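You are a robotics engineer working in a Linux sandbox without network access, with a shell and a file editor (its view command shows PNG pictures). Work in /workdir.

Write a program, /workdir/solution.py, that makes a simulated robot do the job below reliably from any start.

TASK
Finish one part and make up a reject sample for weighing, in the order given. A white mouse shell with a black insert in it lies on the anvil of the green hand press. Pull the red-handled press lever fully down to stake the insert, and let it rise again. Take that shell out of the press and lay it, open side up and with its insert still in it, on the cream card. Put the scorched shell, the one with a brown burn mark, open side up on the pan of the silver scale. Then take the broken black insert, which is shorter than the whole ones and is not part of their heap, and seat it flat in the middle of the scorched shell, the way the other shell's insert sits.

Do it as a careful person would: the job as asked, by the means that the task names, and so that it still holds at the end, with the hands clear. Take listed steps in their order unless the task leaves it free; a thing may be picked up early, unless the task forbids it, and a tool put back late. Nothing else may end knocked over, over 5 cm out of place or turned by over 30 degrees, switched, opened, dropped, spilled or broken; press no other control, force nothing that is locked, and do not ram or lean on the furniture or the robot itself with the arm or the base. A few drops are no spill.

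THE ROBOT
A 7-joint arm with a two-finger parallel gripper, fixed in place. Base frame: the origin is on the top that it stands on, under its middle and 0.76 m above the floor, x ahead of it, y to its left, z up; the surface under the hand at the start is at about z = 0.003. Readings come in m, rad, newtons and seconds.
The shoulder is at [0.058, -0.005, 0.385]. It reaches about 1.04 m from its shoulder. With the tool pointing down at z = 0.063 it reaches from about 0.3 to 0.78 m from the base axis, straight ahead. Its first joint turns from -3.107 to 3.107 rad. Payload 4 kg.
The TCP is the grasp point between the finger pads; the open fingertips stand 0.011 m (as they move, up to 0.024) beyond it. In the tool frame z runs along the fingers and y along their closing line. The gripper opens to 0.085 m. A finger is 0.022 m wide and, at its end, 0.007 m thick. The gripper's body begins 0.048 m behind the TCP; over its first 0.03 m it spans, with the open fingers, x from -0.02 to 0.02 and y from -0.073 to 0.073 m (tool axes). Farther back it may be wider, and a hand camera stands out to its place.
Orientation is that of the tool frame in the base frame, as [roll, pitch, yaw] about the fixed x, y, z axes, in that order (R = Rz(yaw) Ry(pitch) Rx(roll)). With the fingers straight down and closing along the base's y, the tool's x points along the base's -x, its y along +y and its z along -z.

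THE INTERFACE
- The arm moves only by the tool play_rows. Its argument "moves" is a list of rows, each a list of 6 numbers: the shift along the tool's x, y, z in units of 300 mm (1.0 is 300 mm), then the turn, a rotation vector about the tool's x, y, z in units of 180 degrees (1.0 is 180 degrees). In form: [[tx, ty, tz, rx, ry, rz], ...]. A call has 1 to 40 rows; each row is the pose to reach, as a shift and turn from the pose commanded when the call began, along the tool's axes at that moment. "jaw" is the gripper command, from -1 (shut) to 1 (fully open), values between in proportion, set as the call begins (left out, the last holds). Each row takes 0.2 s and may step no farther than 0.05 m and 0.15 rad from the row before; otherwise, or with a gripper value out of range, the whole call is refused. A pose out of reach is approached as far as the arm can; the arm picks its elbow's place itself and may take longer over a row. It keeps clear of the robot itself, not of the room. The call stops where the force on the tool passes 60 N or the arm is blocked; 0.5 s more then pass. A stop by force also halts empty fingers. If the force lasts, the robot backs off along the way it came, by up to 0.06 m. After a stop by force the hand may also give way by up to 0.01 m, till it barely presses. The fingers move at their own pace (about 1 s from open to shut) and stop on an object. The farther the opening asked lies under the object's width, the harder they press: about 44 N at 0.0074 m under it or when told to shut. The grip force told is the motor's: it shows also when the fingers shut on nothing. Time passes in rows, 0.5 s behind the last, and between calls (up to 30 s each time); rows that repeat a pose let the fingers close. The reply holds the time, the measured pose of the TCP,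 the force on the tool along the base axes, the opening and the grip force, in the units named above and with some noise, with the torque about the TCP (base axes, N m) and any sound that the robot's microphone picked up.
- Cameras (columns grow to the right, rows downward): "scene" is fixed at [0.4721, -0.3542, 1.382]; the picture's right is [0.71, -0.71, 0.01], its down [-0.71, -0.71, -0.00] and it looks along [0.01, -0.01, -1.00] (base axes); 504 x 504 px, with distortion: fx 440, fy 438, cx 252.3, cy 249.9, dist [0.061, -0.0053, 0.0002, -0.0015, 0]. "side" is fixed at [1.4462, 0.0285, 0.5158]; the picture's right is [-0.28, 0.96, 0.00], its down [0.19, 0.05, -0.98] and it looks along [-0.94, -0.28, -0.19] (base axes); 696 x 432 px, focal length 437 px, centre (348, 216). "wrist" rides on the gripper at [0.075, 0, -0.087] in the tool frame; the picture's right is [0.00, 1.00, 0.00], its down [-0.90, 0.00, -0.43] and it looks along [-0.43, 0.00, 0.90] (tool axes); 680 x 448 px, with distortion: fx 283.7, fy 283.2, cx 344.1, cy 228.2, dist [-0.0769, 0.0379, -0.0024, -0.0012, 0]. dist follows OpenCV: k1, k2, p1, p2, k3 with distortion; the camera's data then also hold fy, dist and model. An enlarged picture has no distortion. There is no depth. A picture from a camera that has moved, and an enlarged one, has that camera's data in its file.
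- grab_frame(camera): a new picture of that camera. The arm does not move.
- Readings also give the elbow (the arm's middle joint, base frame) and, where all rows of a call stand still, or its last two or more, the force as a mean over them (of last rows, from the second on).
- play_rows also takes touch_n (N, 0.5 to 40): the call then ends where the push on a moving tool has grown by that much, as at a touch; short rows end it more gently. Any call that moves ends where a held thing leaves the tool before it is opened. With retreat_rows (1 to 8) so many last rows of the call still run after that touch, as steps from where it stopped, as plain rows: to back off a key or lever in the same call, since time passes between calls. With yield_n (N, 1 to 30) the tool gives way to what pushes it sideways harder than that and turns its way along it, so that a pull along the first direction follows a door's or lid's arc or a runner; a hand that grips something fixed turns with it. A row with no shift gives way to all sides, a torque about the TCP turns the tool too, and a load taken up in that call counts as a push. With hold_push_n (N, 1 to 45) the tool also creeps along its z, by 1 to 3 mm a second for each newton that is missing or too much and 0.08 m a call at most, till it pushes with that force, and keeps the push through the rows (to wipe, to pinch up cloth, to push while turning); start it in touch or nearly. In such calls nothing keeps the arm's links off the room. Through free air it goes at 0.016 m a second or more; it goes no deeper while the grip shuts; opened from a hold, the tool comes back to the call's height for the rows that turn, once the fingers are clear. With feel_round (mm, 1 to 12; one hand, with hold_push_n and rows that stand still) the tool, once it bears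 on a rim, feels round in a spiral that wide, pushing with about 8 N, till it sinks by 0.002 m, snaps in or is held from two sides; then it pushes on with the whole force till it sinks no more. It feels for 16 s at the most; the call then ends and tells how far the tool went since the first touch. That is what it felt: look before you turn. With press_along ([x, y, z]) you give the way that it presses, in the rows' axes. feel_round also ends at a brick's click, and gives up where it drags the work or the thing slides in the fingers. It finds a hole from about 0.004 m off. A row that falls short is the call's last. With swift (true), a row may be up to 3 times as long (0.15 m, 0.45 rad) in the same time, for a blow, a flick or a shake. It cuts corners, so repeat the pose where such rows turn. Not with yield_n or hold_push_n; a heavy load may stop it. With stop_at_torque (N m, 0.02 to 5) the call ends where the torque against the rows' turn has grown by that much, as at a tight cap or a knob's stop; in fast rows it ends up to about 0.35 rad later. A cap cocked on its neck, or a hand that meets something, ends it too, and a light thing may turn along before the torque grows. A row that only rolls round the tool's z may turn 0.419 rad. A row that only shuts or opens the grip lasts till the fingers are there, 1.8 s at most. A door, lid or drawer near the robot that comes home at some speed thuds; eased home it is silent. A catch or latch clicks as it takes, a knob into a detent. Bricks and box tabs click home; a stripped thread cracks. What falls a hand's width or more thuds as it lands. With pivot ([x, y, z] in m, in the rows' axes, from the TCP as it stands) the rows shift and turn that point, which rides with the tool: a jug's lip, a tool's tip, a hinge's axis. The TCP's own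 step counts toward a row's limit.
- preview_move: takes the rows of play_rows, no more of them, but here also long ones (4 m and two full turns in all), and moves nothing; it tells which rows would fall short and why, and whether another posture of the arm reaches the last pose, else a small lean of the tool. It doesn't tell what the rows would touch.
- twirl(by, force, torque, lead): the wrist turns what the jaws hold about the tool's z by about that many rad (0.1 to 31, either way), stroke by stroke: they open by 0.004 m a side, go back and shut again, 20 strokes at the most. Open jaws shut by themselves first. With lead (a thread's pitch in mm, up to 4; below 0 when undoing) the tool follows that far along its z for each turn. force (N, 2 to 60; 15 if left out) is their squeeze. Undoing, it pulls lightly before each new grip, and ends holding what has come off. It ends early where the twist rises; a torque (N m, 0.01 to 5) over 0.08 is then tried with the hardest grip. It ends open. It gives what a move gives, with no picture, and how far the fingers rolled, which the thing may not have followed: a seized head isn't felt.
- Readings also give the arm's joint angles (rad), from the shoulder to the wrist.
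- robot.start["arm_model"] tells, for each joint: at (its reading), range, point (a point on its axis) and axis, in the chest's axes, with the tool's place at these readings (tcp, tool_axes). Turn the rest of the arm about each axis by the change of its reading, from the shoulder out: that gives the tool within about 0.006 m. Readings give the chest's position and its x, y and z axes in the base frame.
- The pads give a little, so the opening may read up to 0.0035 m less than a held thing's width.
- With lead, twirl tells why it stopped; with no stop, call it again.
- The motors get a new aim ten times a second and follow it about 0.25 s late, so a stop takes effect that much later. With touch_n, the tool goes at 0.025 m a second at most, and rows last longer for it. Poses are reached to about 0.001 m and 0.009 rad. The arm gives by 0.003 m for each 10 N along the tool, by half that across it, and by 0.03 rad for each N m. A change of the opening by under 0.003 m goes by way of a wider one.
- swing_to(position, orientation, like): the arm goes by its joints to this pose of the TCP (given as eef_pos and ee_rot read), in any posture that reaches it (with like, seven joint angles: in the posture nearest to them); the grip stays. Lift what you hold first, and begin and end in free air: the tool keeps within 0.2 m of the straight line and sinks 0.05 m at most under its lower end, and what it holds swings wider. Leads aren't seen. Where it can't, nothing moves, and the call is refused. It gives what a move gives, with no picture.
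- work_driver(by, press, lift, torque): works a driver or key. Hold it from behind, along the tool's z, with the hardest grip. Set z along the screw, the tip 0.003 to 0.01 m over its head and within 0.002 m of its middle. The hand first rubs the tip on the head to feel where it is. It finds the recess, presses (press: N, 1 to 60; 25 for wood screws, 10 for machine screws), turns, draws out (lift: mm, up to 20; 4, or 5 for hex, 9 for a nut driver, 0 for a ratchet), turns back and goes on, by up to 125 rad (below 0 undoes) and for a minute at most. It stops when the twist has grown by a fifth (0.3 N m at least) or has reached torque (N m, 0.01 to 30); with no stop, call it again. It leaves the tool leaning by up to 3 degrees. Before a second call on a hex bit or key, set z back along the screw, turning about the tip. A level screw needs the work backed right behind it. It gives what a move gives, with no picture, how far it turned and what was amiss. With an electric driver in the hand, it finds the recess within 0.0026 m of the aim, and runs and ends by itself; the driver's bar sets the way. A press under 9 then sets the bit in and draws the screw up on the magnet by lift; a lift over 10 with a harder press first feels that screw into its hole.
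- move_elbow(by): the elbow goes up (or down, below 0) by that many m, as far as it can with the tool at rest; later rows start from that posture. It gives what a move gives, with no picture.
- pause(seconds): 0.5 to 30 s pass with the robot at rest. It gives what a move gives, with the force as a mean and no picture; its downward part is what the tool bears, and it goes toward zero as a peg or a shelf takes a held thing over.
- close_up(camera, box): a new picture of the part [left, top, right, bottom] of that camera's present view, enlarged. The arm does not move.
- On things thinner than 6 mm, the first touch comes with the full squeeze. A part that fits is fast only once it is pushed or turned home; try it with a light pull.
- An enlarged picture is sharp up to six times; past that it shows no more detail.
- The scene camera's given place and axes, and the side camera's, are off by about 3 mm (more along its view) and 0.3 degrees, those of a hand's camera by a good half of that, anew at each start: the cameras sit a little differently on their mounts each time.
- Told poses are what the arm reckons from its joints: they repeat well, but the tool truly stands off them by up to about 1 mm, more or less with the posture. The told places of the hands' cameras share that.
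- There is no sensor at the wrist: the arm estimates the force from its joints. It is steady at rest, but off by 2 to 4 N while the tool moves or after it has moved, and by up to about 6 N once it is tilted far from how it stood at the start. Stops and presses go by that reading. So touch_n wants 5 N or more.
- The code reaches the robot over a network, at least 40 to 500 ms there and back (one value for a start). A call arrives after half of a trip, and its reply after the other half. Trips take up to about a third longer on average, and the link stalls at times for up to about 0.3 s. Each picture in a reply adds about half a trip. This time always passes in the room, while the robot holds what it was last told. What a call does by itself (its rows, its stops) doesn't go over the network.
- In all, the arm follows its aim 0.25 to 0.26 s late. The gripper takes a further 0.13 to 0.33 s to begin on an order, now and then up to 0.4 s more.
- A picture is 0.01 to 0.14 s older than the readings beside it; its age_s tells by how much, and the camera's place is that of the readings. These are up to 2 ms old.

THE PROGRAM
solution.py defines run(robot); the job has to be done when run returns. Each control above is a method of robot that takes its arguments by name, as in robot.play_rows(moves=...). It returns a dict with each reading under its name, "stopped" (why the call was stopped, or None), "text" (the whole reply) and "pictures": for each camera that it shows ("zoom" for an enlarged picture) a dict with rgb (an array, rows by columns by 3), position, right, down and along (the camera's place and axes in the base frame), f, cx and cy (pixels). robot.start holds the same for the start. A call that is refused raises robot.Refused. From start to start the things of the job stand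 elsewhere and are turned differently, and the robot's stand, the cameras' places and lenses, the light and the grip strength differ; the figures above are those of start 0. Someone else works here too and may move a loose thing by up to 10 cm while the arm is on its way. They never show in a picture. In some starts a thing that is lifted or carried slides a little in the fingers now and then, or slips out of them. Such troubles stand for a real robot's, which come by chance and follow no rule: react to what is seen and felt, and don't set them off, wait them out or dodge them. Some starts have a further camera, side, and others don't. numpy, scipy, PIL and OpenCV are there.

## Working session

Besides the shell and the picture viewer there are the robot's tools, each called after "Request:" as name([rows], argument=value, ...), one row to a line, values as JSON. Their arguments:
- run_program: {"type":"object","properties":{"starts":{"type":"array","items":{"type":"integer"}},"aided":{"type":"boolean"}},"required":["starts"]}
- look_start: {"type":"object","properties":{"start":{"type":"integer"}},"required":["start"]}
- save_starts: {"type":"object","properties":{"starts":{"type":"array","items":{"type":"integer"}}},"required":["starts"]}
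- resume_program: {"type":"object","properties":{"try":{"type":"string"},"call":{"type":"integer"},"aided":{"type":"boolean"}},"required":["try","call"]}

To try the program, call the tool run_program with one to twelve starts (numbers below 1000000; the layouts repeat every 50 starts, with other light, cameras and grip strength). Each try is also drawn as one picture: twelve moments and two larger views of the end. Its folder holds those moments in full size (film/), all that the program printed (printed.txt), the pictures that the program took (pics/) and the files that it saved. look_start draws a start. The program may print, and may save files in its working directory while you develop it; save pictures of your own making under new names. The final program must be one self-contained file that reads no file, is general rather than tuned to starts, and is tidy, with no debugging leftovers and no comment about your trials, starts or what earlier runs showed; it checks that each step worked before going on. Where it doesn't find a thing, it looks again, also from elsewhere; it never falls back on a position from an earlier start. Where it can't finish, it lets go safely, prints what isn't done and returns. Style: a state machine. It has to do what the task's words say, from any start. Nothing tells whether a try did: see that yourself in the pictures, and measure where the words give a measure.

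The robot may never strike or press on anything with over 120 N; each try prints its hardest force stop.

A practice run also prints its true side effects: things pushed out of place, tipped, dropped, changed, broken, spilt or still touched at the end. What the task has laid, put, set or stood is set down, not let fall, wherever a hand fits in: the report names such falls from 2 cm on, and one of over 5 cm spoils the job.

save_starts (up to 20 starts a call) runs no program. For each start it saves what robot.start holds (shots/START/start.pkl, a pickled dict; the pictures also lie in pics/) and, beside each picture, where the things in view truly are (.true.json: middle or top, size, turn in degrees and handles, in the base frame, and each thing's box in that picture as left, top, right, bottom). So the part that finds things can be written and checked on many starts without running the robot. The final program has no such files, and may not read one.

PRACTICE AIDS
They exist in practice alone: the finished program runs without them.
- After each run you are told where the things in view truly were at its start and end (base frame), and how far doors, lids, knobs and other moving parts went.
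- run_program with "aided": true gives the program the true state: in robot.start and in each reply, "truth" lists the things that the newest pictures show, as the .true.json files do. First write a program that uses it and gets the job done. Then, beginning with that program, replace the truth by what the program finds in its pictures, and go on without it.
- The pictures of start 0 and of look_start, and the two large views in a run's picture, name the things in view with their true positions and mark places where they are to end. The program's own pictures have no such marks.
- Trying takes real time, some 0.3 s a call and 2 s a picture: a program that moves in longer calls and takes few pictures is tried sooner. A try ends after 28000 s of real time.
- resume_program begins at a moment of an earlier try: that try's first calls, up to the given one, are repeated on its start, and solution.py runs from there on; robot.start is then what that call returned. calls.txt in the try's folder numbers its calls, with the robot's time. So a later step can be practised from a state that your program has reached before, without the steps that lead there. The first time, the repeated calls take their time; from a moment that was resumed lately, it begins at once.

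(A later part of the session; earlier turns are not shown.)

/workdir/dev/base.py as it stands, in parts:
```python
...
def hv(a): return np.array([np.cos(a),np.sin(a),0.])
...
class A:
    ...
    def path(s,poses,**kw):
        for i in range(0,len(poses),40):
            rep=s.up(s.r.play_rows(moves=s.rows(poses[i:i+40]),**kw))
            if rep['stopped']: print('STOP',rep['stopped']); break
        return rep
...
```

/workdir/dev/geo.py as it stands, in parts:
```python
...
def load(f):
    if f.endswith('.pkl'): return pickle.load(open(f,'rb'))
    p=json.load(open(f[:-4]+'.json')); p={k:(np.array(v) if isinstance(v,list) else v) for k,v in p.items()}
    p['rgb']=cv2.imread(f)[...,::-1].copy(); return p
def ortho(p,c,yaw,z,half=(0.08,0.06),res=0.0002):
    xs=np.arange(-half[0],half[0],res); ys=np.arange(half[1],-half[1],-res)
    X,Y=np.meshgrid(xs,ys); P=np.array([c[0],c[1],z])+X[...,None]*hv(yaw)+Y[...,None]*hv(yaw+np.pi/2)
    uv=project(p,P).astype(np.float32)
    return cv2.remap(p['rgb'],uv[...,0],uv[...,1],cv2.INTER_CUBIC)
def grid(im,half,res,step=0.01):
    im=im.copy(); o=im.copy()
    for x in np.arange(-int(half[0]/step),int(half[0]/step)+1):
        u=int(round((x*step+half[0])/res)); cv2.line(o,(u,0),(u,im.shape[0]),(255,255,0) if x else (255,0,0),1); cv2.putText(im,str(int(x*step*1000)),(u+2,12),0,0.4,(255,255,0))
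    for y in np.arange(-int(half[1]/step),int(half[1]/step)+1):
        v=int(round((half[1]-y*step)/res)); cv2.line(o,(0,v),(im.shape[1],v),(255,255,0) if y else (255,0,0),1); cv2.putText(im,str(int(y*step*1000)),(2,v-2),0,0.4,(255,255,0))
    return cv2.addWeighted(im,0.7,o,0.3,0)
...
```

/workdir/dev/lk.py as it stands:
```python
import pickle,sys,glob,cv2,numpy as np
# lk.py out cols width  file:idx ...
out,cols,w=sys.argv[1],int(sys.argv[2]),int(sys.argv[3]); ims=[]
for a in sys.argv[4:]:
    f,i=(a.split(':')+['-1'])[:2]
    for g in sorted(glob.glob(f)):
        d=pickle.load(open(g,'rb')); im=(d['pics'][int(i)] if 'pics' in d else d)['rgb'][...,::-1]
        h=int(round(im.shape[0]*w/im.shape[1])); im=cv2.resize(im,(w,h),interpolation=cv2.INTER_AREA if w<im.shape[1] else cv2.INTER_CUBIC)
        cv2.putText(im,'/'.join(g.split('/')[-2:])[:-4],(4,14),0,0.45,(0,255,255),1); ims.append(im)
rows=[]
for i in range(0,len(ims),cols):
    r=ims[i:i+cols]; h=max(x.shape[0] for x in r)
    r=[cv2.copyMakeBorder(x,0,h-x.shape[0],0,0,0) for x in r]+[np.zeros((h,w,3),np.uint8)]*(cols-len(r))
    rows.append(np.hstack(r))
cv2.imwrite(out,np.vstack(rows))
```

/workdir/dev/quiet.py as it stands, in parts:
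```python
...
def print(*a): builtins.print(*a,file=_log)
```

```bash
cd /workdir; for n in 6 10 12 14 17; do echo $n; grep 'servo\|probe' runs/016_start$n/log.txt | tr -s ' ' | tr '\n' ' ' | sed 's/servo//g'; echo; done; python3 dev/lk.py /tmp/m.png 4 480 'runs/016_start18/*'{_held_press,11_carry_press,12_carry_press}.pkl 'runs/016_start17/*12_carry_press.pkl' 'runs/016_start13/*'{_inhand,_seatedabove}.pkl 'runs/016_start'{6,10,12,14}'/*_pinsabove.pkl:1'
```

```text
6
  [ 0.1 -0.2 -1.2] probe 0 0 [ 0.3 -0.1 28. ] 4.7 
10
  [-0.1 -0.2 0.1] probe 0 0 [ 0. 0.1 30.3] 6.5   [-0.1 -0. -0.8] probe 1 0 [ 0.8 0.6 30.2] 6.4   [-0.6 -0.2 -0.4]   [ 0.3 0.3 -0. ]   [ 0.1 -0.2 0.1] probe -1 0 [-0.9 0.3 28.7] 4.9 
12
  [-0.2 0.3 -0.3]   [0.3 0. 0.1]   [-0.1 0.1 0.3] probe 0 0 [-0.6 0.1 28.7] 4.7 
14
  [ 0.3 0. -0.3]   [0.2 0.1 0. ] probe 0 0 [ 0.1 -0.2 30.9] 7.2   [-0.3 -0.5 0.5]   [-0.9 0.7 -0.6]   [ 0.6 -0.7 -0.3]   [-0.4 0. 0.5] probe 1 0 [ 0.9 0.1 31.1] 7.4   [ 0.3 -0. -0.5]   [ 0.3 -0. -0.4]   [0.1 0.1 0. ] probe -1 0 [-0.7 0.6 28.6] 4.9 
17
  [-0.5 -0.5 -0.1]   [ 0.4 0.9 -0.7]   [-0.2 -0.3 -0.1]   [-0.3 -0.3 -0.1] probe 0 0 [-0.4 0.2 29.3] 5.1 
```

View /tmp/m.png

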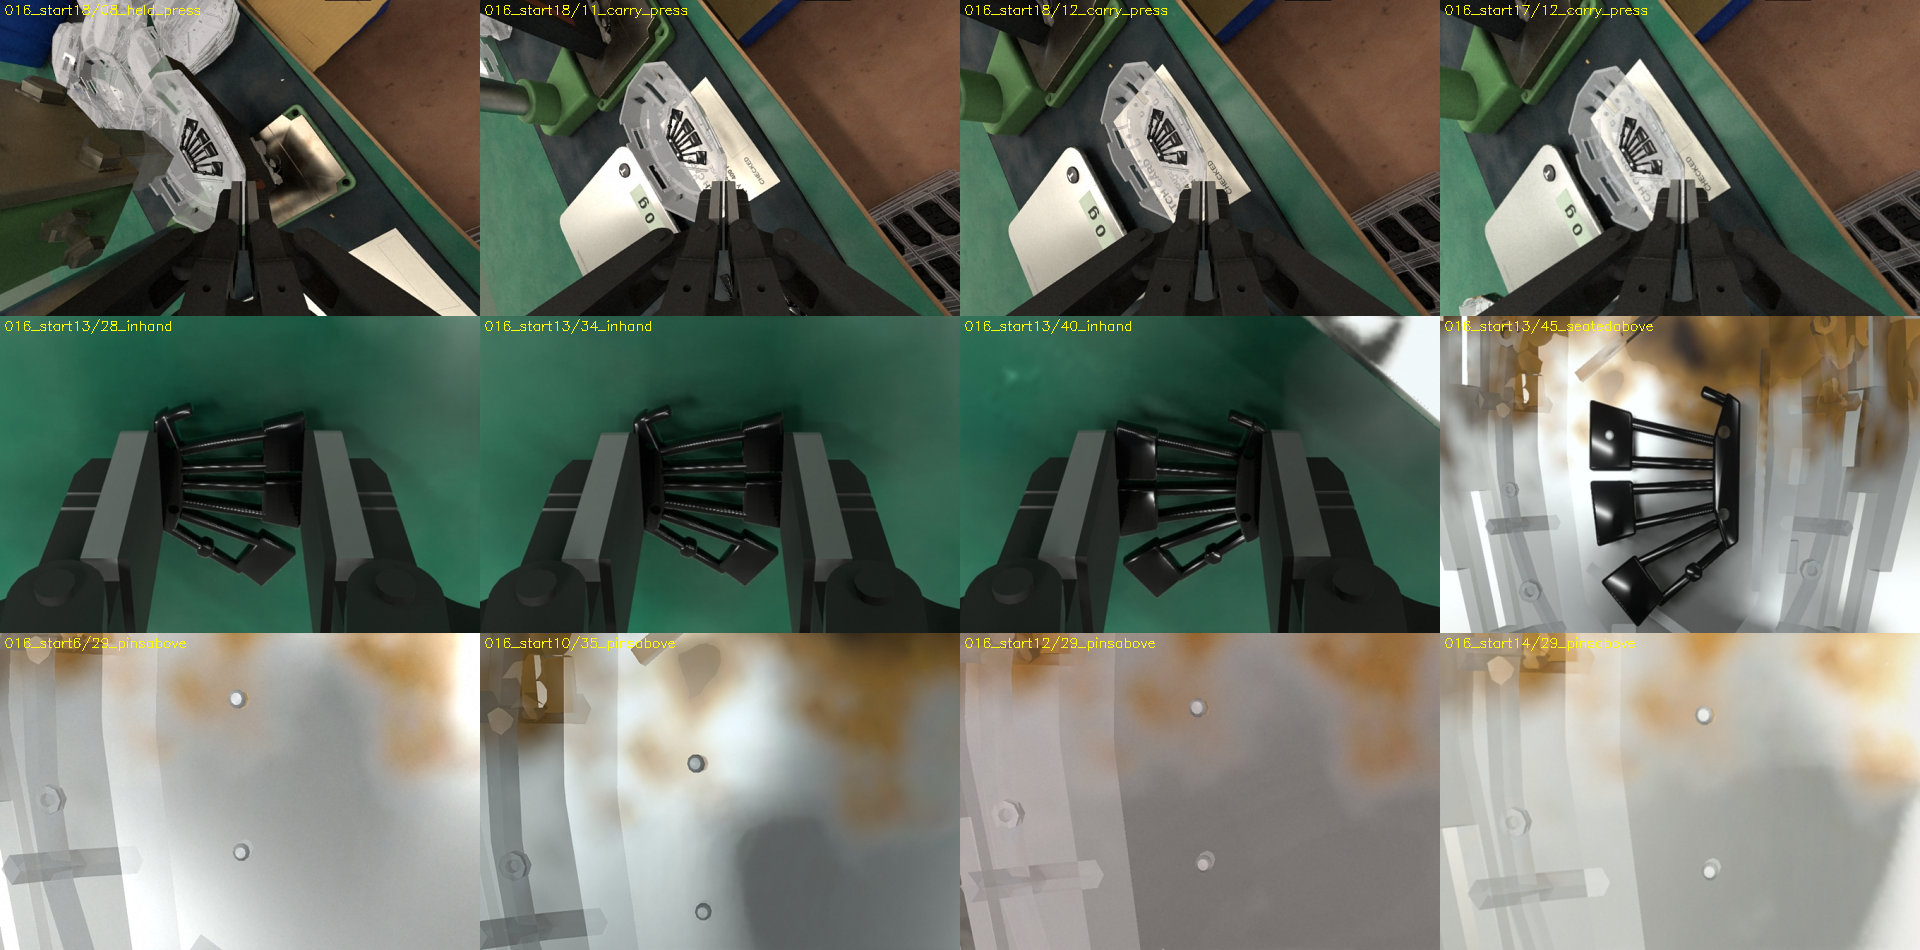

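```bash
cd /workdir; cat > /tmp/sl.py <<'E'
import re,glob,numpy as np
for d in sorted(glob.glob('runs/01[26]_start*'),key=lambda s:int(s.split('start')[1])):
    L=open(d+'/log.txt').read().split('\n'); out=[]
    for i,l in enumerate(L):
        if l.strip().startswith('want'):
            w=np.array(re.findall(r'-?\d+\.?\d*(?:e-?\d+)?',l),float); t=np.array(re.findall(r'-?\d+\.?\d*',L[i-1]),float)
            out.append('%s%.0f/%.0f'%('S' if 'scor' in L[i-1] else '',np.linalg.norm(t[:3]-[0,0,.014]-w[:3])*1000,t[4]))
    g=[l.split('op ')[1].split(' q')[0] for l in L if l.startswith('shut')]
    print(d[-7:],' '.join(out),g[:3],sum('left' in l and l.startswith('carried') for l in L))
E
python3 /tmp/sl.py; grep -A3 '^at ' runs/016_start15/log.txt | cut -c1-100; grep -B4 -A1 'moved broken' runs/016_start8/log.txt | cut -c1-100 | head; grep -A7 '^swung' runs/016_start5/log.txt | tail -8 | cut -c1-100
```

```text
_start2 2/1 2/2 1/2 2/2 S2/1 S3/1 S2/1 ['0.0025 21.9', '0.002 22.1', '0.0275 27.1'] 1
_start3 1/2 1/3 1/3 1/3 S3/2 S4/2 S4/2 ['0.0027 31.5', '0.0024 31.4', '0.0275 22.3'] 0
_start4 1/1 1/1 2/2 2/2 S2/2 S3/2 S3/2 ['0.0024 17.7', '0.0024 17.5', '0.0275 22.2'] 0
_start5 1/1 1/1 1/1 0/1 S1/0 S1/0 S2/0 ['0.0024 18.8', '0.0024 17.7', '0.0211 0.5'] 0
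_start6 1/1 1/1 2/1 1/1 S2/1 S2/1 S2/1 ['0.0024 24.3', '0.0024 23.7', '0.0275 23.2'] 0
_start7 1/1 1/1 1/2 1/2 S3/2 S2/2 S2/2 ['0.0024 32.0', '0.0024 31.2', '0.0276 36.2'] 0
_start8 2/2 2/2 2/1 2/2 S1/0 S1/0 S1/0 ['0.0024 27.4', '0.0024 26.8', '0.0213 0.1'] 0
_start9 0/1 1/1 1/1 1/1 S0/1 S1/0 S1/0 ['0.0023 32.0', '0.0023 31.7', '0.0275 22.7'] 1
start10 1/0 1/1 1/1 0/1 S1/1 S1/1 S1/0 ['0.0025 36.6', '0.0025 36.5', '0.0276 24.8'] 1
start11 0/0 1/0 1/0 0/0 S4/2 S3/2 S2/2 ['0.0023 26.0', '0.0023 25.8', '0.0277 28.6'] 1
start12 1/1 1/1 2/2 2/2 S3/2 S3/2 S2/2 ['0.0023 22.8', '0.0023 22.5', '0.0277 27.6'] 0
start13 1/1 1/1 1/1 1/1 S2/0 S1/0 S1/0 ['0.0023 35.0', '0.002 34.7', '0.0277 24.1'] 2
start14 1/0 0/1 2/0 1/1 S1/0 S1/1 S0/1 ['0.0024 14.2', '0.0024 14.0', '0.0275 19.5'] 0
start15 1/3 2/3 2/3 1/3 S32/0 S33/0 S180/0 ['0.0032 33.7', '0.0024 33.2', '0.0276 22.9'] 0
start16 1/1 4/5 3/5 4/5 S2/2 S2/2 S2/2 ['0.0024 28.2', '0.0024 27.8', '0.0276 20.5'] 2
start17 1/1 1/2 1/2 2/2 S2/0 S1/0 S1/0 ['0.0024 26.2', '0.0024 25.6', '0.0275 30.7'] 0
start18 2/0 10/4 12/6 12/6 S1/0 S5/2 S5/2 ['0.0024 15.4', '0.0024 15.7', '0.0212 0.0'] 0
start30 1/2 2/2 2/1 1/1 S2/1 S2/0 S2/0 ['0.0029 21.6', '0.002 21.0', '0.0275 21.1'] 0
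at         t 71 err [ 0.4  0.8 -0.5] F [-2.3, 0.3, 1.2] op 0.0184 0.0 q [-0.99  1.01  0.02  1.24 -0.
shut       t 73 err [0.5 0.1 0.7] F [-2.1, 0.3, 3.5] op 0.0032 33.7 q [-0.99  1.    0.01  1.25 -0.51
      truth mouse shell [0.574, -0.63, 0.13] -48.0 2 [0.114, 0.145]
carry      t 75 err [ 0.9 -0.   0.1] F [-1.2, 1.9, 0.6] op 0.0032 33.8 q [-0.98  1.    0.02  1.25 -0
--
at         t 112 err [0.4 0.  0. ] F [-0.5, -2.1, 3.1] op 0.0184 0.1 q [-0.27  1.02  0.3   2.01 -2.3
shut       t 114 err [0.1 0.  0. ] F [-1.4, -3.1, 1.8] op 0.0024 33.2 q [-0.27  1.02  0.3   2.01 -2.
      truth scorched mouse shell [0.626, -0.187, 0.017] -138.0 2 [0.0, 0.033]
carry      t 116 err [-0.2  0.1  0.4] F [-1.5, 0.1, -0.8] op 0.0 9.8 q [-0.29  0.93  0.28  2.04 -2.2
swung      t 123 err [0. 0. 0.] F [3.1, 0.7, 0.6] op 0.0851 0.0 q [-0.23  0.76 -0.09  1.99  0.17  0.
      truth broken button insert [0.528, -0.043, 0.002] 20.0 0 [0.0, 0.004]
touch      t 128 err [0. 0. 0.] F [1.5, -0.6, 2.8] op 0.0381 0.2 q [-0.14  0.98 -0.08  1.75  0.15  0
[ 0.5334 -0.0408  0.0234]
shut       t 131 err [0.3 0.3 0.2] F [1.1, -0.4, 4.8] op 0.0211 0.5 q [-0.13  0.98 -0.07  1.74  0.15
0.0244
lift       t 132 err [-0.  -0.3 -0.5] F [1.6, -1.9, 1.4] op 0.0211 0.1 q [-0.14  0.96 -0.08  1.75  0
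      truth broken button insert [0.503, 0.007, 0.002] 12.0 0 [0.0, 0.004]
```

```bash
cd /workdir/dev; cat > /tmp/o.py <<'E'
import sys; sys.path.insert(0,'/workdir/dev')
from geo import *
import glob
d=pickle.load(open(glob.glob('/workdir/runs/016_start14/*_seatedabove.pkl')[0],'rb')); p=d['pics'][1]
t=[t for t in d['truth'] if t['name']=='scorched mouse shell'][0]; c=np.array(t['centre']); y=np.radians(t['yaw'])
half=(0.032,0.02); res=0.00004
for it in range(2):
    im=ortho(p,c,y,0.0265,half,res); g=cv2.GaussianBlur(im[...,1].astype(np.float32),(0,0),8)
    P=[]
    for x in(-7,7):
        u=int((x/1000+half[0])/res); v=int((half[1]-0.0109)/res); r=60
        bl=(g-cv2.GaussianBlur(g,(0,0),25)); dark=cv2.morphologyEx(g,cv2.MORPH_TOPHAT,np.ones((51,51)))
        w=dark[v-r:v+r,u-r:u+r]; w=cv2.GaussianBlur(w,(0,0),6)*(cv2.GaussianBlur(cv2.morphologyEx(g,cv2.MORPH_OPEN,np.ones((51,51))),(0,0),5)[v-r:v+r,u-r:u+r]<60); k=np.unravel_index(w.argmax(),w.shape); P.append([(u-r+k[1])*res-half[0],half[1]-(v-r+k[0])*res])
    P=np.array(P); print(P*1000); dy=np.arctan2(*(P[1]-P[0])[::-1]); m=P.mean(0)
    c=c+hv(y)*m[0]+hv(y+np.pi/2)*m[1]; y+=dy; c=c-hv(y+np.pi/2)*0.0109
im=ortho(p,c,y,0.025,half,res); im=np.clip(255*(im/255.)**0.6,0,255).astype(np.uint8)
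cv2.imwrite('/tmp/m.png',grid(im,half,res,0.002)[...,::-1])
g=im[...,1]; m=(cv2.GaussianBlur(g,(0,0),2)<135).astype(np.uint8)
cs,h=cv2.findContours(m,cv2.RETR_CCOMP,cv2.CHAIN_APPROX_NONE)
for k in cs:
    if cv2.contourArea(k)>6000:
        a=cv2.approxPolyDP(k,7,True)[:,0]; print([(round(float(u*res-half[0])*1000,1),round(float(half[1]-v*res)*1000,1)) for u,v in a])
E
python3 /tmp/o.py
```

```text
[[-6.84  8.96]
 [ 7.24  9.  ]]
[[-7.04 10.92]
 [ 7.04 10.92]]
[(13.5, 12.0), (12.1, 13.9), (8.3, 14.2), (7.9, 14.8), (5.5, 14.5), (5.6, 14.2), (-11.8, 13.9), (-16.2, 8.2), (-18.1, 7.3), (-19.0, 5.6), (-19.1, 4.5), (-23.4, -1.1), (-23.4, -2.3), (-27.1, -6.2), (-19.0, -12.6), (-18.4, -12.6), (-14.0, -6.7), (-14.1, -5.6), (-13.6, -5.6), (-13.4, -3.7), (-7.9, 7.4), (-7.5, 7.0), (-7.8, 5.6), (-7.4, 5.4), (-7.7, 4.3), (-8.0, 4.3), (-7.8, 3.6), (-9.2, -3.2), (-9.4, -2.9), (-10.1, -4.0), (-10.2, -5.8), (-12.0, -13.0), (-0.8, -13.8), (-0.4, -5.5), (-0.9, -4.4), (-0.8, 0.8), (-0.4, 1.2), (-0.7, 1.5), (-0.3, 1.8), (0.0, -0.8), (1.4, -2.8), (1.0, -4.5), (1.4, -13.7), (12.3, -13.1), (12.6, -12.7), (10.9, -6.4), (9.7, -4.8), (7.0, 9.1), (11.4, 10.5), (13.1, 7.0), (14.4, 7.1), (14.9, 7.8)]
[(5.7, -8.6), (6.3, -9.3), (6.5, -12.9), (4.9, -13.4), (4.2, -13.0), (4.1, -11.3), (5.0, -9.0)]
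[(-4.0, 6.8), (-3.6, 3.7), (-3.9, -2.9), (-6.8, -3.7), (-5.0, 5.8)]
[(3.6, 8.8), (4.8, 8.7), (7.8, -5.1), (7.0, -5.5), (3.6, -5.6), (3.1, 5.7), (3.4, 7.6), (4.3, 8.5)]
[(-11.0, 8.6), (-10.6, 7.9), (-13.1, 2.8), (-15.3, -2.4), (-16.6, -1.3), (-19.2, -0.7), (-19.8, 0.2), (-17.8, 2.9), (-16.4, 3.3), (-16.6, 2.5), (-16.2, 2.2), (-15.5, 3.0), (-15.5, 3.7), (-16.2, 3.5), (-14.6, 5.0), (-13.0, 8.1), (-12.0, 9.0)]
[(24.8, 20.0), (25.6, 18.2), (26.6, 18.1), (26.7, 3.6), (24.1, 6.8), (23.0, 6.2), (21.6, 7.5), (23.1, 5.0), (21.9, 5.5), (21.1, 4.8), (21.4, 2.6), (20.6, 1.0), (19.8, 0.3), (18.0, -4.4), (18.9, -6.2), (20.5, -6.2), (23.7, -4.8), (26.6, -2.8), (26.6, -16.9), (21.2, -17.7), (20.7, -18.1), (15.8, -18.4), (17.0, -18.4), (17.8, -19.2), (17.7, -20.0), (32.0, -20.0), (32.0, 20.0)]
[(-32.0, 20.0), (-32.0, -20.0), (-28.8, -20.0), (-28.6, 20.0)]
```

View /tmp/m.png

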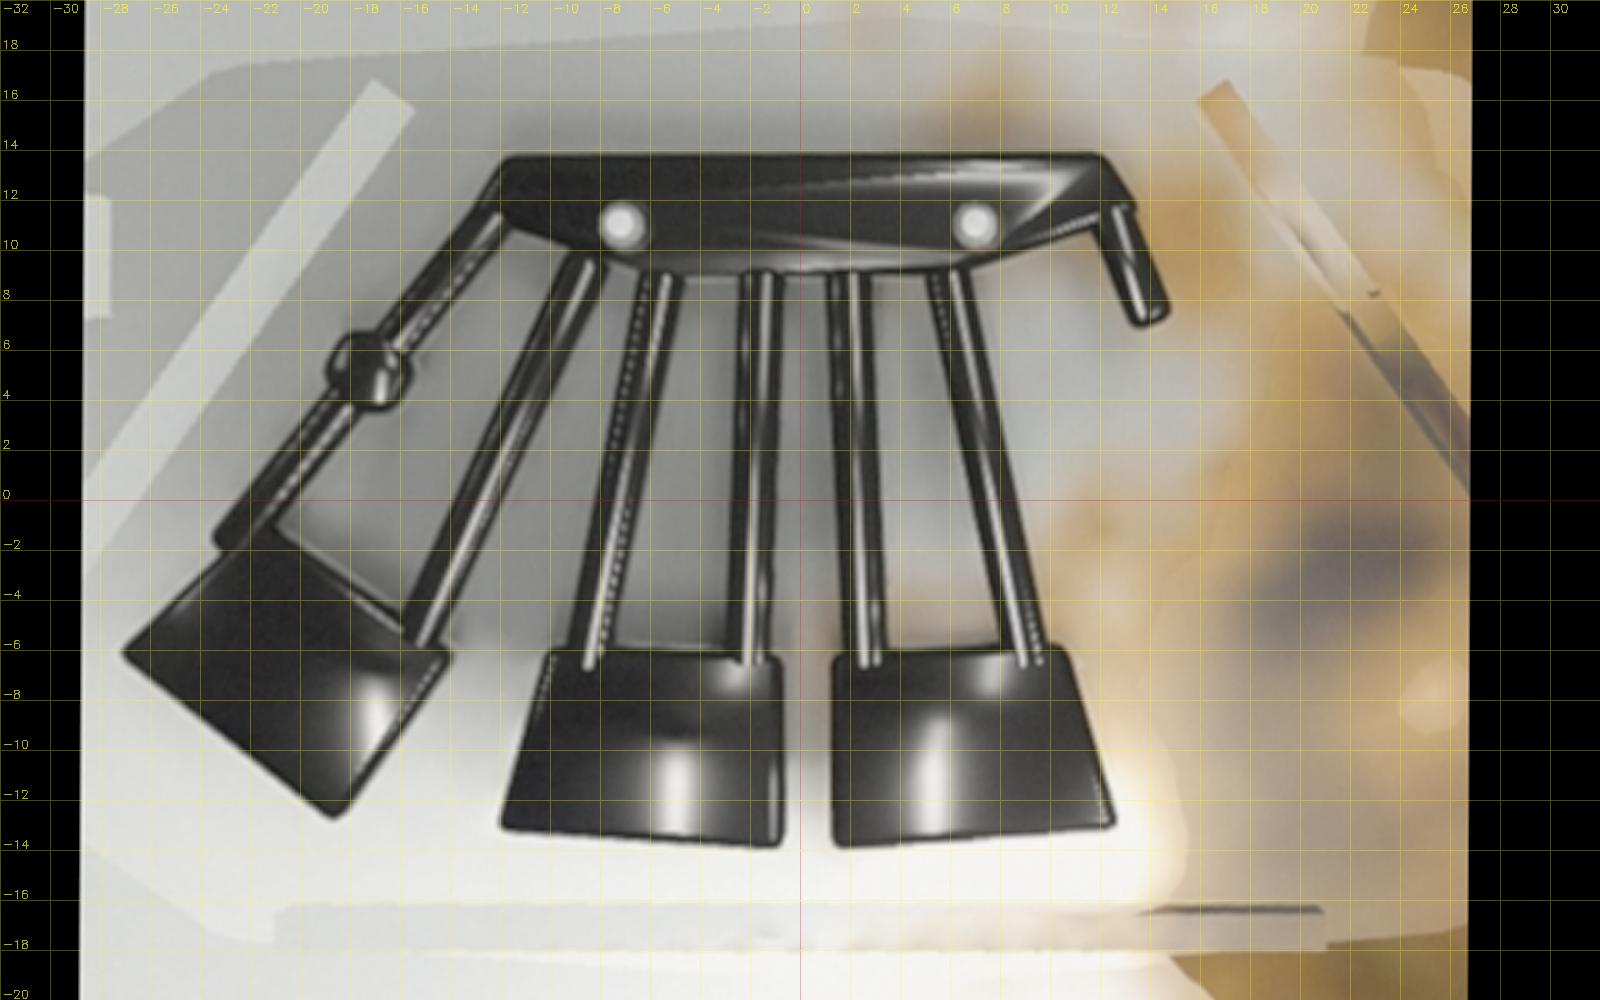

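```bash
cd /workdir; ls; ls src dev runs; cat src/a_core.py
```

```text
dev
dump.py
pics
runs
shots
solution.py
src
start0
dev:
_k.py
aided1.py
aided2.py
aidlib.py
base.py
clr.py
e1.py
e2.py
e3.py
e4.py
e5.py
e6.py
e7.py
geo.py
kin.py
lk.py
mont.py
quiet.py
r1.py
r2.py
r3.py
t_plan.py

runs:
003_start0
004_start0
005_start0
006_start0
007_start0
008_start0
009_start0
010_start1
011_start1
012_start11
012_start2
012_start3
012_start30
012_start4
012_start7
013_start7
014_start2
015_start2
016_start10
016_start12
016_start13
016_start14
016_start15
016_start16
016_start17
016_start18
016_start5
016_start6
016_start8
016_start9

src:
a_core.py
"""Stakes a mouse shell in the hand press, lays it on the card, and makes up a reject sample on the scale."""
import itertools

import cv2
import numpy as np
from scipy import ndimage, optimize
from scipy.spatial.transform import Rotation

UP = np.array([0.0, 0.0, 1.0])
deg = np.radians


class Trouble(Exception):
    """A step went wrong; a fresh look and another try may mend it."""


# ---------------------------------------------------------------- geometry

def unit(v):
    return np.asarray(v, float) / np.linalg.norm(v)


def level(heading):
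    return np.array([np.cos(heading), np.sin(heading), 0.0])


def bearing(v):
    return float(np.arctan2(v[1], v[0]))


def wrap(angle):
    return (angle + np.pi) % (2 * np.pi) - np.pi


def turn(rotvec):
    return cv2.Rodrigues(np.asarray(rotvec, float))[0]


def turn_between(R0, R1):
    """The rotation vector, in the axes of R0, that leads from R0 to R1."""
    return Rotation.from_matrix(R0.T @ R1).as_rotvec()


def apart(a, b):
    """The level distance between two points."""
    return float(np.hypot(a[0] - b[0], a[1] - b[1]))


class Pose:
    """A place and axes; calling it maps points from its own frame to the outer one."""

    def __init__(self, p, R):
        self.p, self.R = np.array(p, float), R

    @classmethod
    def flat(cls, p, yaw):
        return cls(p, turn(UP * yaw))

    @classmethod
    def pointing(cls, p, heading, pitch, roll=0.0):
        """A tool that points along a heading and dips by pitch; without roll its camera is on top."""
        z = np.cos(pitch) * level(heading) - np.sin(pitch) * UP
        x = np.sin(pitch) * level(heading) + np.cos(pitch) * UP
        return cls(p, np.column_stack([x, np.cross(z, x), z]) @ turn(UP * roll))

    @property
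    def yaw(self):
        return bearing(self.R[:, 0])

    def __call__(self, points):
        return np.asarray(points, float) @ self.R.T + self.p

    def __matmul__(self, inner):
        return Pose(self(inner.p), self.R @ inner.R)

    def inverse(self):
        return Pose(-self.p @ self.R, self.R.T)

    def shifted(self, v):
        return Pose(self.p + v, self.R)

    def raised(self, height):
        return self.shifted(UP * height)

    def backed(self, distance):
        return self.shifted(-self.R[:, 2] * distance)

    def blend(self, other, share):
        return Pose(self.p + (other.p - self.p) * share, self.R @ turn(turn_between(self.R, other.R) * share))


def in_steps(start, poses, step, swivel):
    """The way from start through poses, cut into steps of at most that length and turn."""
    way = []
    for pose in poses:
        count = int(max(1, np.ceil(np.linalg.norm(pose.p - start.p) / step),
                        np.ceil(np.linalg.norm(turn_between(start.R, pose.R)) / swivel)))
        way += [start.blend(pose, k / count) for k in range(1, count + 1)]
        start = pose
    return way


def balls(a, b, radius, count):
    """A rod from a to b as rows of (x, y, z, radius)."""
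    return np.column_stack([np.linspace(a, b, count), np.full(count, radius)])


# ---------------------------------------------------------------- the arm

FULL_OPENING = 0.085
CAMERA_AT = np.array([0.075, 0.0, -0.087])
CAMERA_LOOKS = unit([-0.43, 0.0, 0.90])
HAND_BALLS = np.vstack([balls([0, 0, -0.14], [0, 0, -0.09], 0.045, 2), balls([0, -0.05, -0.05], [0, 0.05, -0.05], 0.025, 3),
                        balls([0, -0.045, 0], [0, 0.045, 0], 0.018, 3), [[0.07, 0, -0.115, 0.035]]])


def tip_reach(opening):
    """How far the fingertips stand beyond the TCP; they swing on links as they shut."""
    return np.sqrt(0.0575 ** 2 - (opening / 2 - 0.0055) ** 2) - 0.033


class Linkage:
    """The arm's kinematics, and the room that its links keep from a list of balls."""

    def __init__(self, start):
        model, chest = start['arm_model'], np.array(start['chest position'])
        self.at = np.array(model['at'])
        self.low, self.high = np.array(model['range']).T
        self.points = np.array(model['point']) + chest
        self.axes = np.array([unit(axis) for axis in model['axis']])
        self.tool = Pose(np.array(model['tcp']) + chest, Rotation.from_matrix(np.array(model['tool_axes']).T).as_matrix())
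        self.obstacles = np.array([[0.0, 0.0, -9.0, 0.0]])

    def forward(self, q):
        """The tool's pose, and a point on each joint's axis with that axis."""
        chain, points, axes = Pose(np.zeros(3), np.eye(3)), [], []
        for point, axis, angle in zip(self.points, self.axes, q - self.at):
            points.append(chain(point))
            axes.append(chain.R @ axis)
            R = turn(axis * angle)
            chain = chain @ Pose(point - R @ point, R)
        return chain @ self.tool, np.array(points), np.array(axes)

    def solve(self, pose, q, rounds=60):
        """Joint angles near q that reach the pose, or None."""
        low, high = self.low + 0.03, self.high - 0.03
        q = np.clip(q, low, high)
        for _ in range(rounds):
            tool, points, axes = self.forward(q)
            miss = np.r_[pose.p - tool.p, 0.3 * cv2.Rodrigues(pose.R @ tool.R.T)[0].ravel()]
            if np.linalg.norm(miss) < 5e-4:
                return q
            J = np.vstack([np.cross(axes, tool.p - points).T, 0.3 * axes.T])
            for _ in range(3):
                dq = J.T @ np.linalg.solve(J @ J.T + 1e-4 * np.eye(6), miss)
                pinned = ((q >= high) & (dq > 0)) | ((q <= low) & (dq < 0))
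                if not pinned.any():
                    break
                J[:, pinned] = 0
            q = np.clip(q + dq * min(1.0, 0.4 / max(1e-9, np.abs(dq).max())), low, high)
        return None

    def room(self, q, with_hand):
        """The least gap to the obstacles, and the height of the lowest moving part."""
        tool, points, _ = self.forward(q)
        body = [balls(points[1], points[3], 0.06, 6)[2:], balls(points[3], points[5], 0.055, 6),
                balls(points[5], points[6], 0.055, 4)]
        if with_hand:
            body.append(np.column_stack([tool(HAND_BALLS[:, :3]), HAND_BALLS[:, 3]]))
        body = np.vstack(body)
        gaps = np.linalg.norm(body[:, None, :3] - self.obstacles[:, :3], axis=2) - body[:, 3:] - self.obstacles[:, 3]
        return gaps.min(), (body[:, 2] - body[:, 3]).min()

    def strain(self, q, way, with_hand):
        """How awkward it is to follow the way from the angles q; infinite where it can't be done."""
        worst = 0.0
        for pose in way:
            before, q = q, self.solve(pose, q, 25)
            if q is None:
                return np.inf
            gap, lowest = self.room(q, False)
            if with_hand:
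                gap = self.room(q, True)[0]
            jump = np.abs(q - before).max()
            if gap < 0.012 or lowest < 0.06 or jump > 0.7:
                return np.inf
            spare = np.minimum(q - self.low, self.high - q)
            worst = max(worst, 30 * max(0, 0.06 - gap) + 4 * np.maximum(0, 0.3 - spare).sum() + 3 * max(0, jump - 0.25)
                        + 2 * max(0, 0.35 - abs(q[5])) + 0.5 * q[2] ** 2)
        return worst

    def postures(self, pose):
        """Elbow-up joint angles that reach the pose."""
        found = []
        wrist = pose.backed(0.31).p - self.points[1]
        for lean, twist, bend in itertools.product((0.0, 0.6, -0.6), (1.2, -1.2), (1.0, -1.0)):
            q = np.array([bearing(wrist) + 0.6 * lean, 0.7, lean, 1.6, twist, bend, 0.0])
            roll = turn_between(self.forward(q)[0].R, pose.R)[2]
            q[6] = -roll
            q = self.solve(pose, q)
            if q is not None and q[1] > -0.3 and abs(q[2]) < 1.3 and all(np.abs(q - k).max() > 0.25 for k in found):
                found.append(q)
        return found

    def swing_is_clear(self, q0, q1):
        rooms = np.array([self.room(q, True) for q in np.linspace(q0, q1, 3 + int(np.abs(q1 - q0).max() / 0.08))])
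        return bool(np.all(rooms >= np.minimum([0.04, 0.09], np.minimum(rooms[0], rooms[-1]) - 0.006)))

    def swing_route(self, q0, q1):
        """Postures that lead from q0 to q1 clear of the obstacles and the table, or None."""
        def lifted(q, by):
            return np.clip(q - by * np.array([0, 1, 0, -0.4, 0, 0, 0]), self.low + 0.1, self.high - 0.1)

        routes = [[]] + [[lifted((q0 + q1) / 2, by)] for by in (0.3, 0.6)]
        routes += [[lifted(q0, a), lifted(q1, b)] for a, b in ((0.3, 0.3), (0.6, 0.3), (0.3, 0.6), (0.7, 0.7), (1.0, 1.0))]
        for route in routes:
            stops = [q0] + route + [q1]
            if all(self.swing_is_clear(a, b) for a, b in zip(stops, stops[1:])):
                return [q for a, b in zip(stops, stops[1:]) for q in self.halved(a, b)]
        return None

    def halved(self, q0, q1):
        """The swing cut into parts over which the tool keeps near its chord."""
        track = np.array([self.forward(q)[0].p for q in np.linspace(q0, q1, 9)])
        stray = np.linalg.norm(track - np.linspace(track[0], track[-1], 9), axis=1).max()
        if stray < 0.12 and track[:, 2].min() > min(track[0, 2], track[-1, 2]) - 0.03:
            return [q1]
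        return self.halved(q0, (q0 + q1) / 2) + self.halved((q0 + q1) / 2, q1)


class Arm:
    """Moves the robot and keeps its latest readings."""

    def __init__(self, robot):
        self.robot = robot
        self.linkage = Linkage(robot.start)
        self.now = robot.start
        self.aim = self.pose

    @property
    def pose(self):
        return Pose(self.now['eef_pos'], Rotation.from_euler('xyz', self.now['ee_rot']).as_matrix())

    @property
    def q(self):
        return np.array(self.now['joint angles'])

    @property
    def opening(self):
        return self.now['opening']

    def move(self, *poses, step=0.04, swivel=0.12, rest=0, opening=None, trust=0.3, **options):
        """Goes through the poses; returns why the arm stopped short, or None."""
        way = in_steps(self.aim, poses, step, swivel) + [poses[-1]] * rest
        if opening is not None:
            options['jaw'] = float(np.clip(2 * opening / FULL_OPENING - 1, -1, 1))
        for first in range(0, len(way), 40):
            part, back = way[first:first + 40], self.aim.inverse()
            rows = [[*(back(pose.p) / 0.3).tolist(), *(turn_between(self.aim.R, pose.R) / np.pi).tolist()] for pose in part]
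            self.now = self.robot.play_rows(moves=rows, **options)
            if self.now['stopped'] or 'hold_push_n' in options or np.linalg.norm(self.pose.p - part[-1].p) > 0.006:
                self.aim = self.pose
                return self.now['stopped'] or 'fell short'
            # Rows count from the commanded pose, round which the readings scatter.
            self.aim = part[-1].blend(self.pose, trust)
        return None

    def go(self, *poses, **options):
        """A move through free air."""
        stop = self.move(*poses, **options)
        if stop:
            raise Trouble('the arm did not get through: ' + stop)

    def grip(self, opening):
        self.move(self.aim, rest=3, opening=opening)

    def swing(self, pose, q):
        route = self.linkage.swing_route(self.q, q)
        if route is None:
            raise Trouble('no clear way for the arm')
        for goal, like in zip([self.linkage.forward(k)[0] for k in route[:-1]] + [pose], route):
            self.now = self.robot.swing_to(position=goal.p.tolist(), like=like.tolist(),
                                           orientation=Rotation.from_matrix(goal.R).as_euler('xyz').tolist())
            self.aim = self.pose
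            if self.now['stopped']:
                raise Trouble('the swing was stopped: ' + self.now['stopped'])

    def prepare(self, choices, with_hand=True):
        """Of the (cost, poses, anything) choices, takes the easiest and swings to its first pose; returns the choice."""
        best, best_q, least = None, None, np.inf
        for choice in sorted(choices, key=lambda c: c[0]):
            cost, poses = choice[:2]
            if cost >= least:
                break
            way = in_steps(poses[0], poses, 0.05, 0.15)
            for q in self.linkage.postures(poses[0]):
                total = cost + 0.04 * np.abs(q - self.q).sum()
                if total < least:
                    total += self.linkage.strain(q, way, with_hand)
                if total < least and self.linkage.swing_route(self.q, q):
                    best, best_q, least = choice, q, total
        if best is None:
            raise Trouble('out of reach')
        self.swing(best[1][0], best_q)
        return best
```

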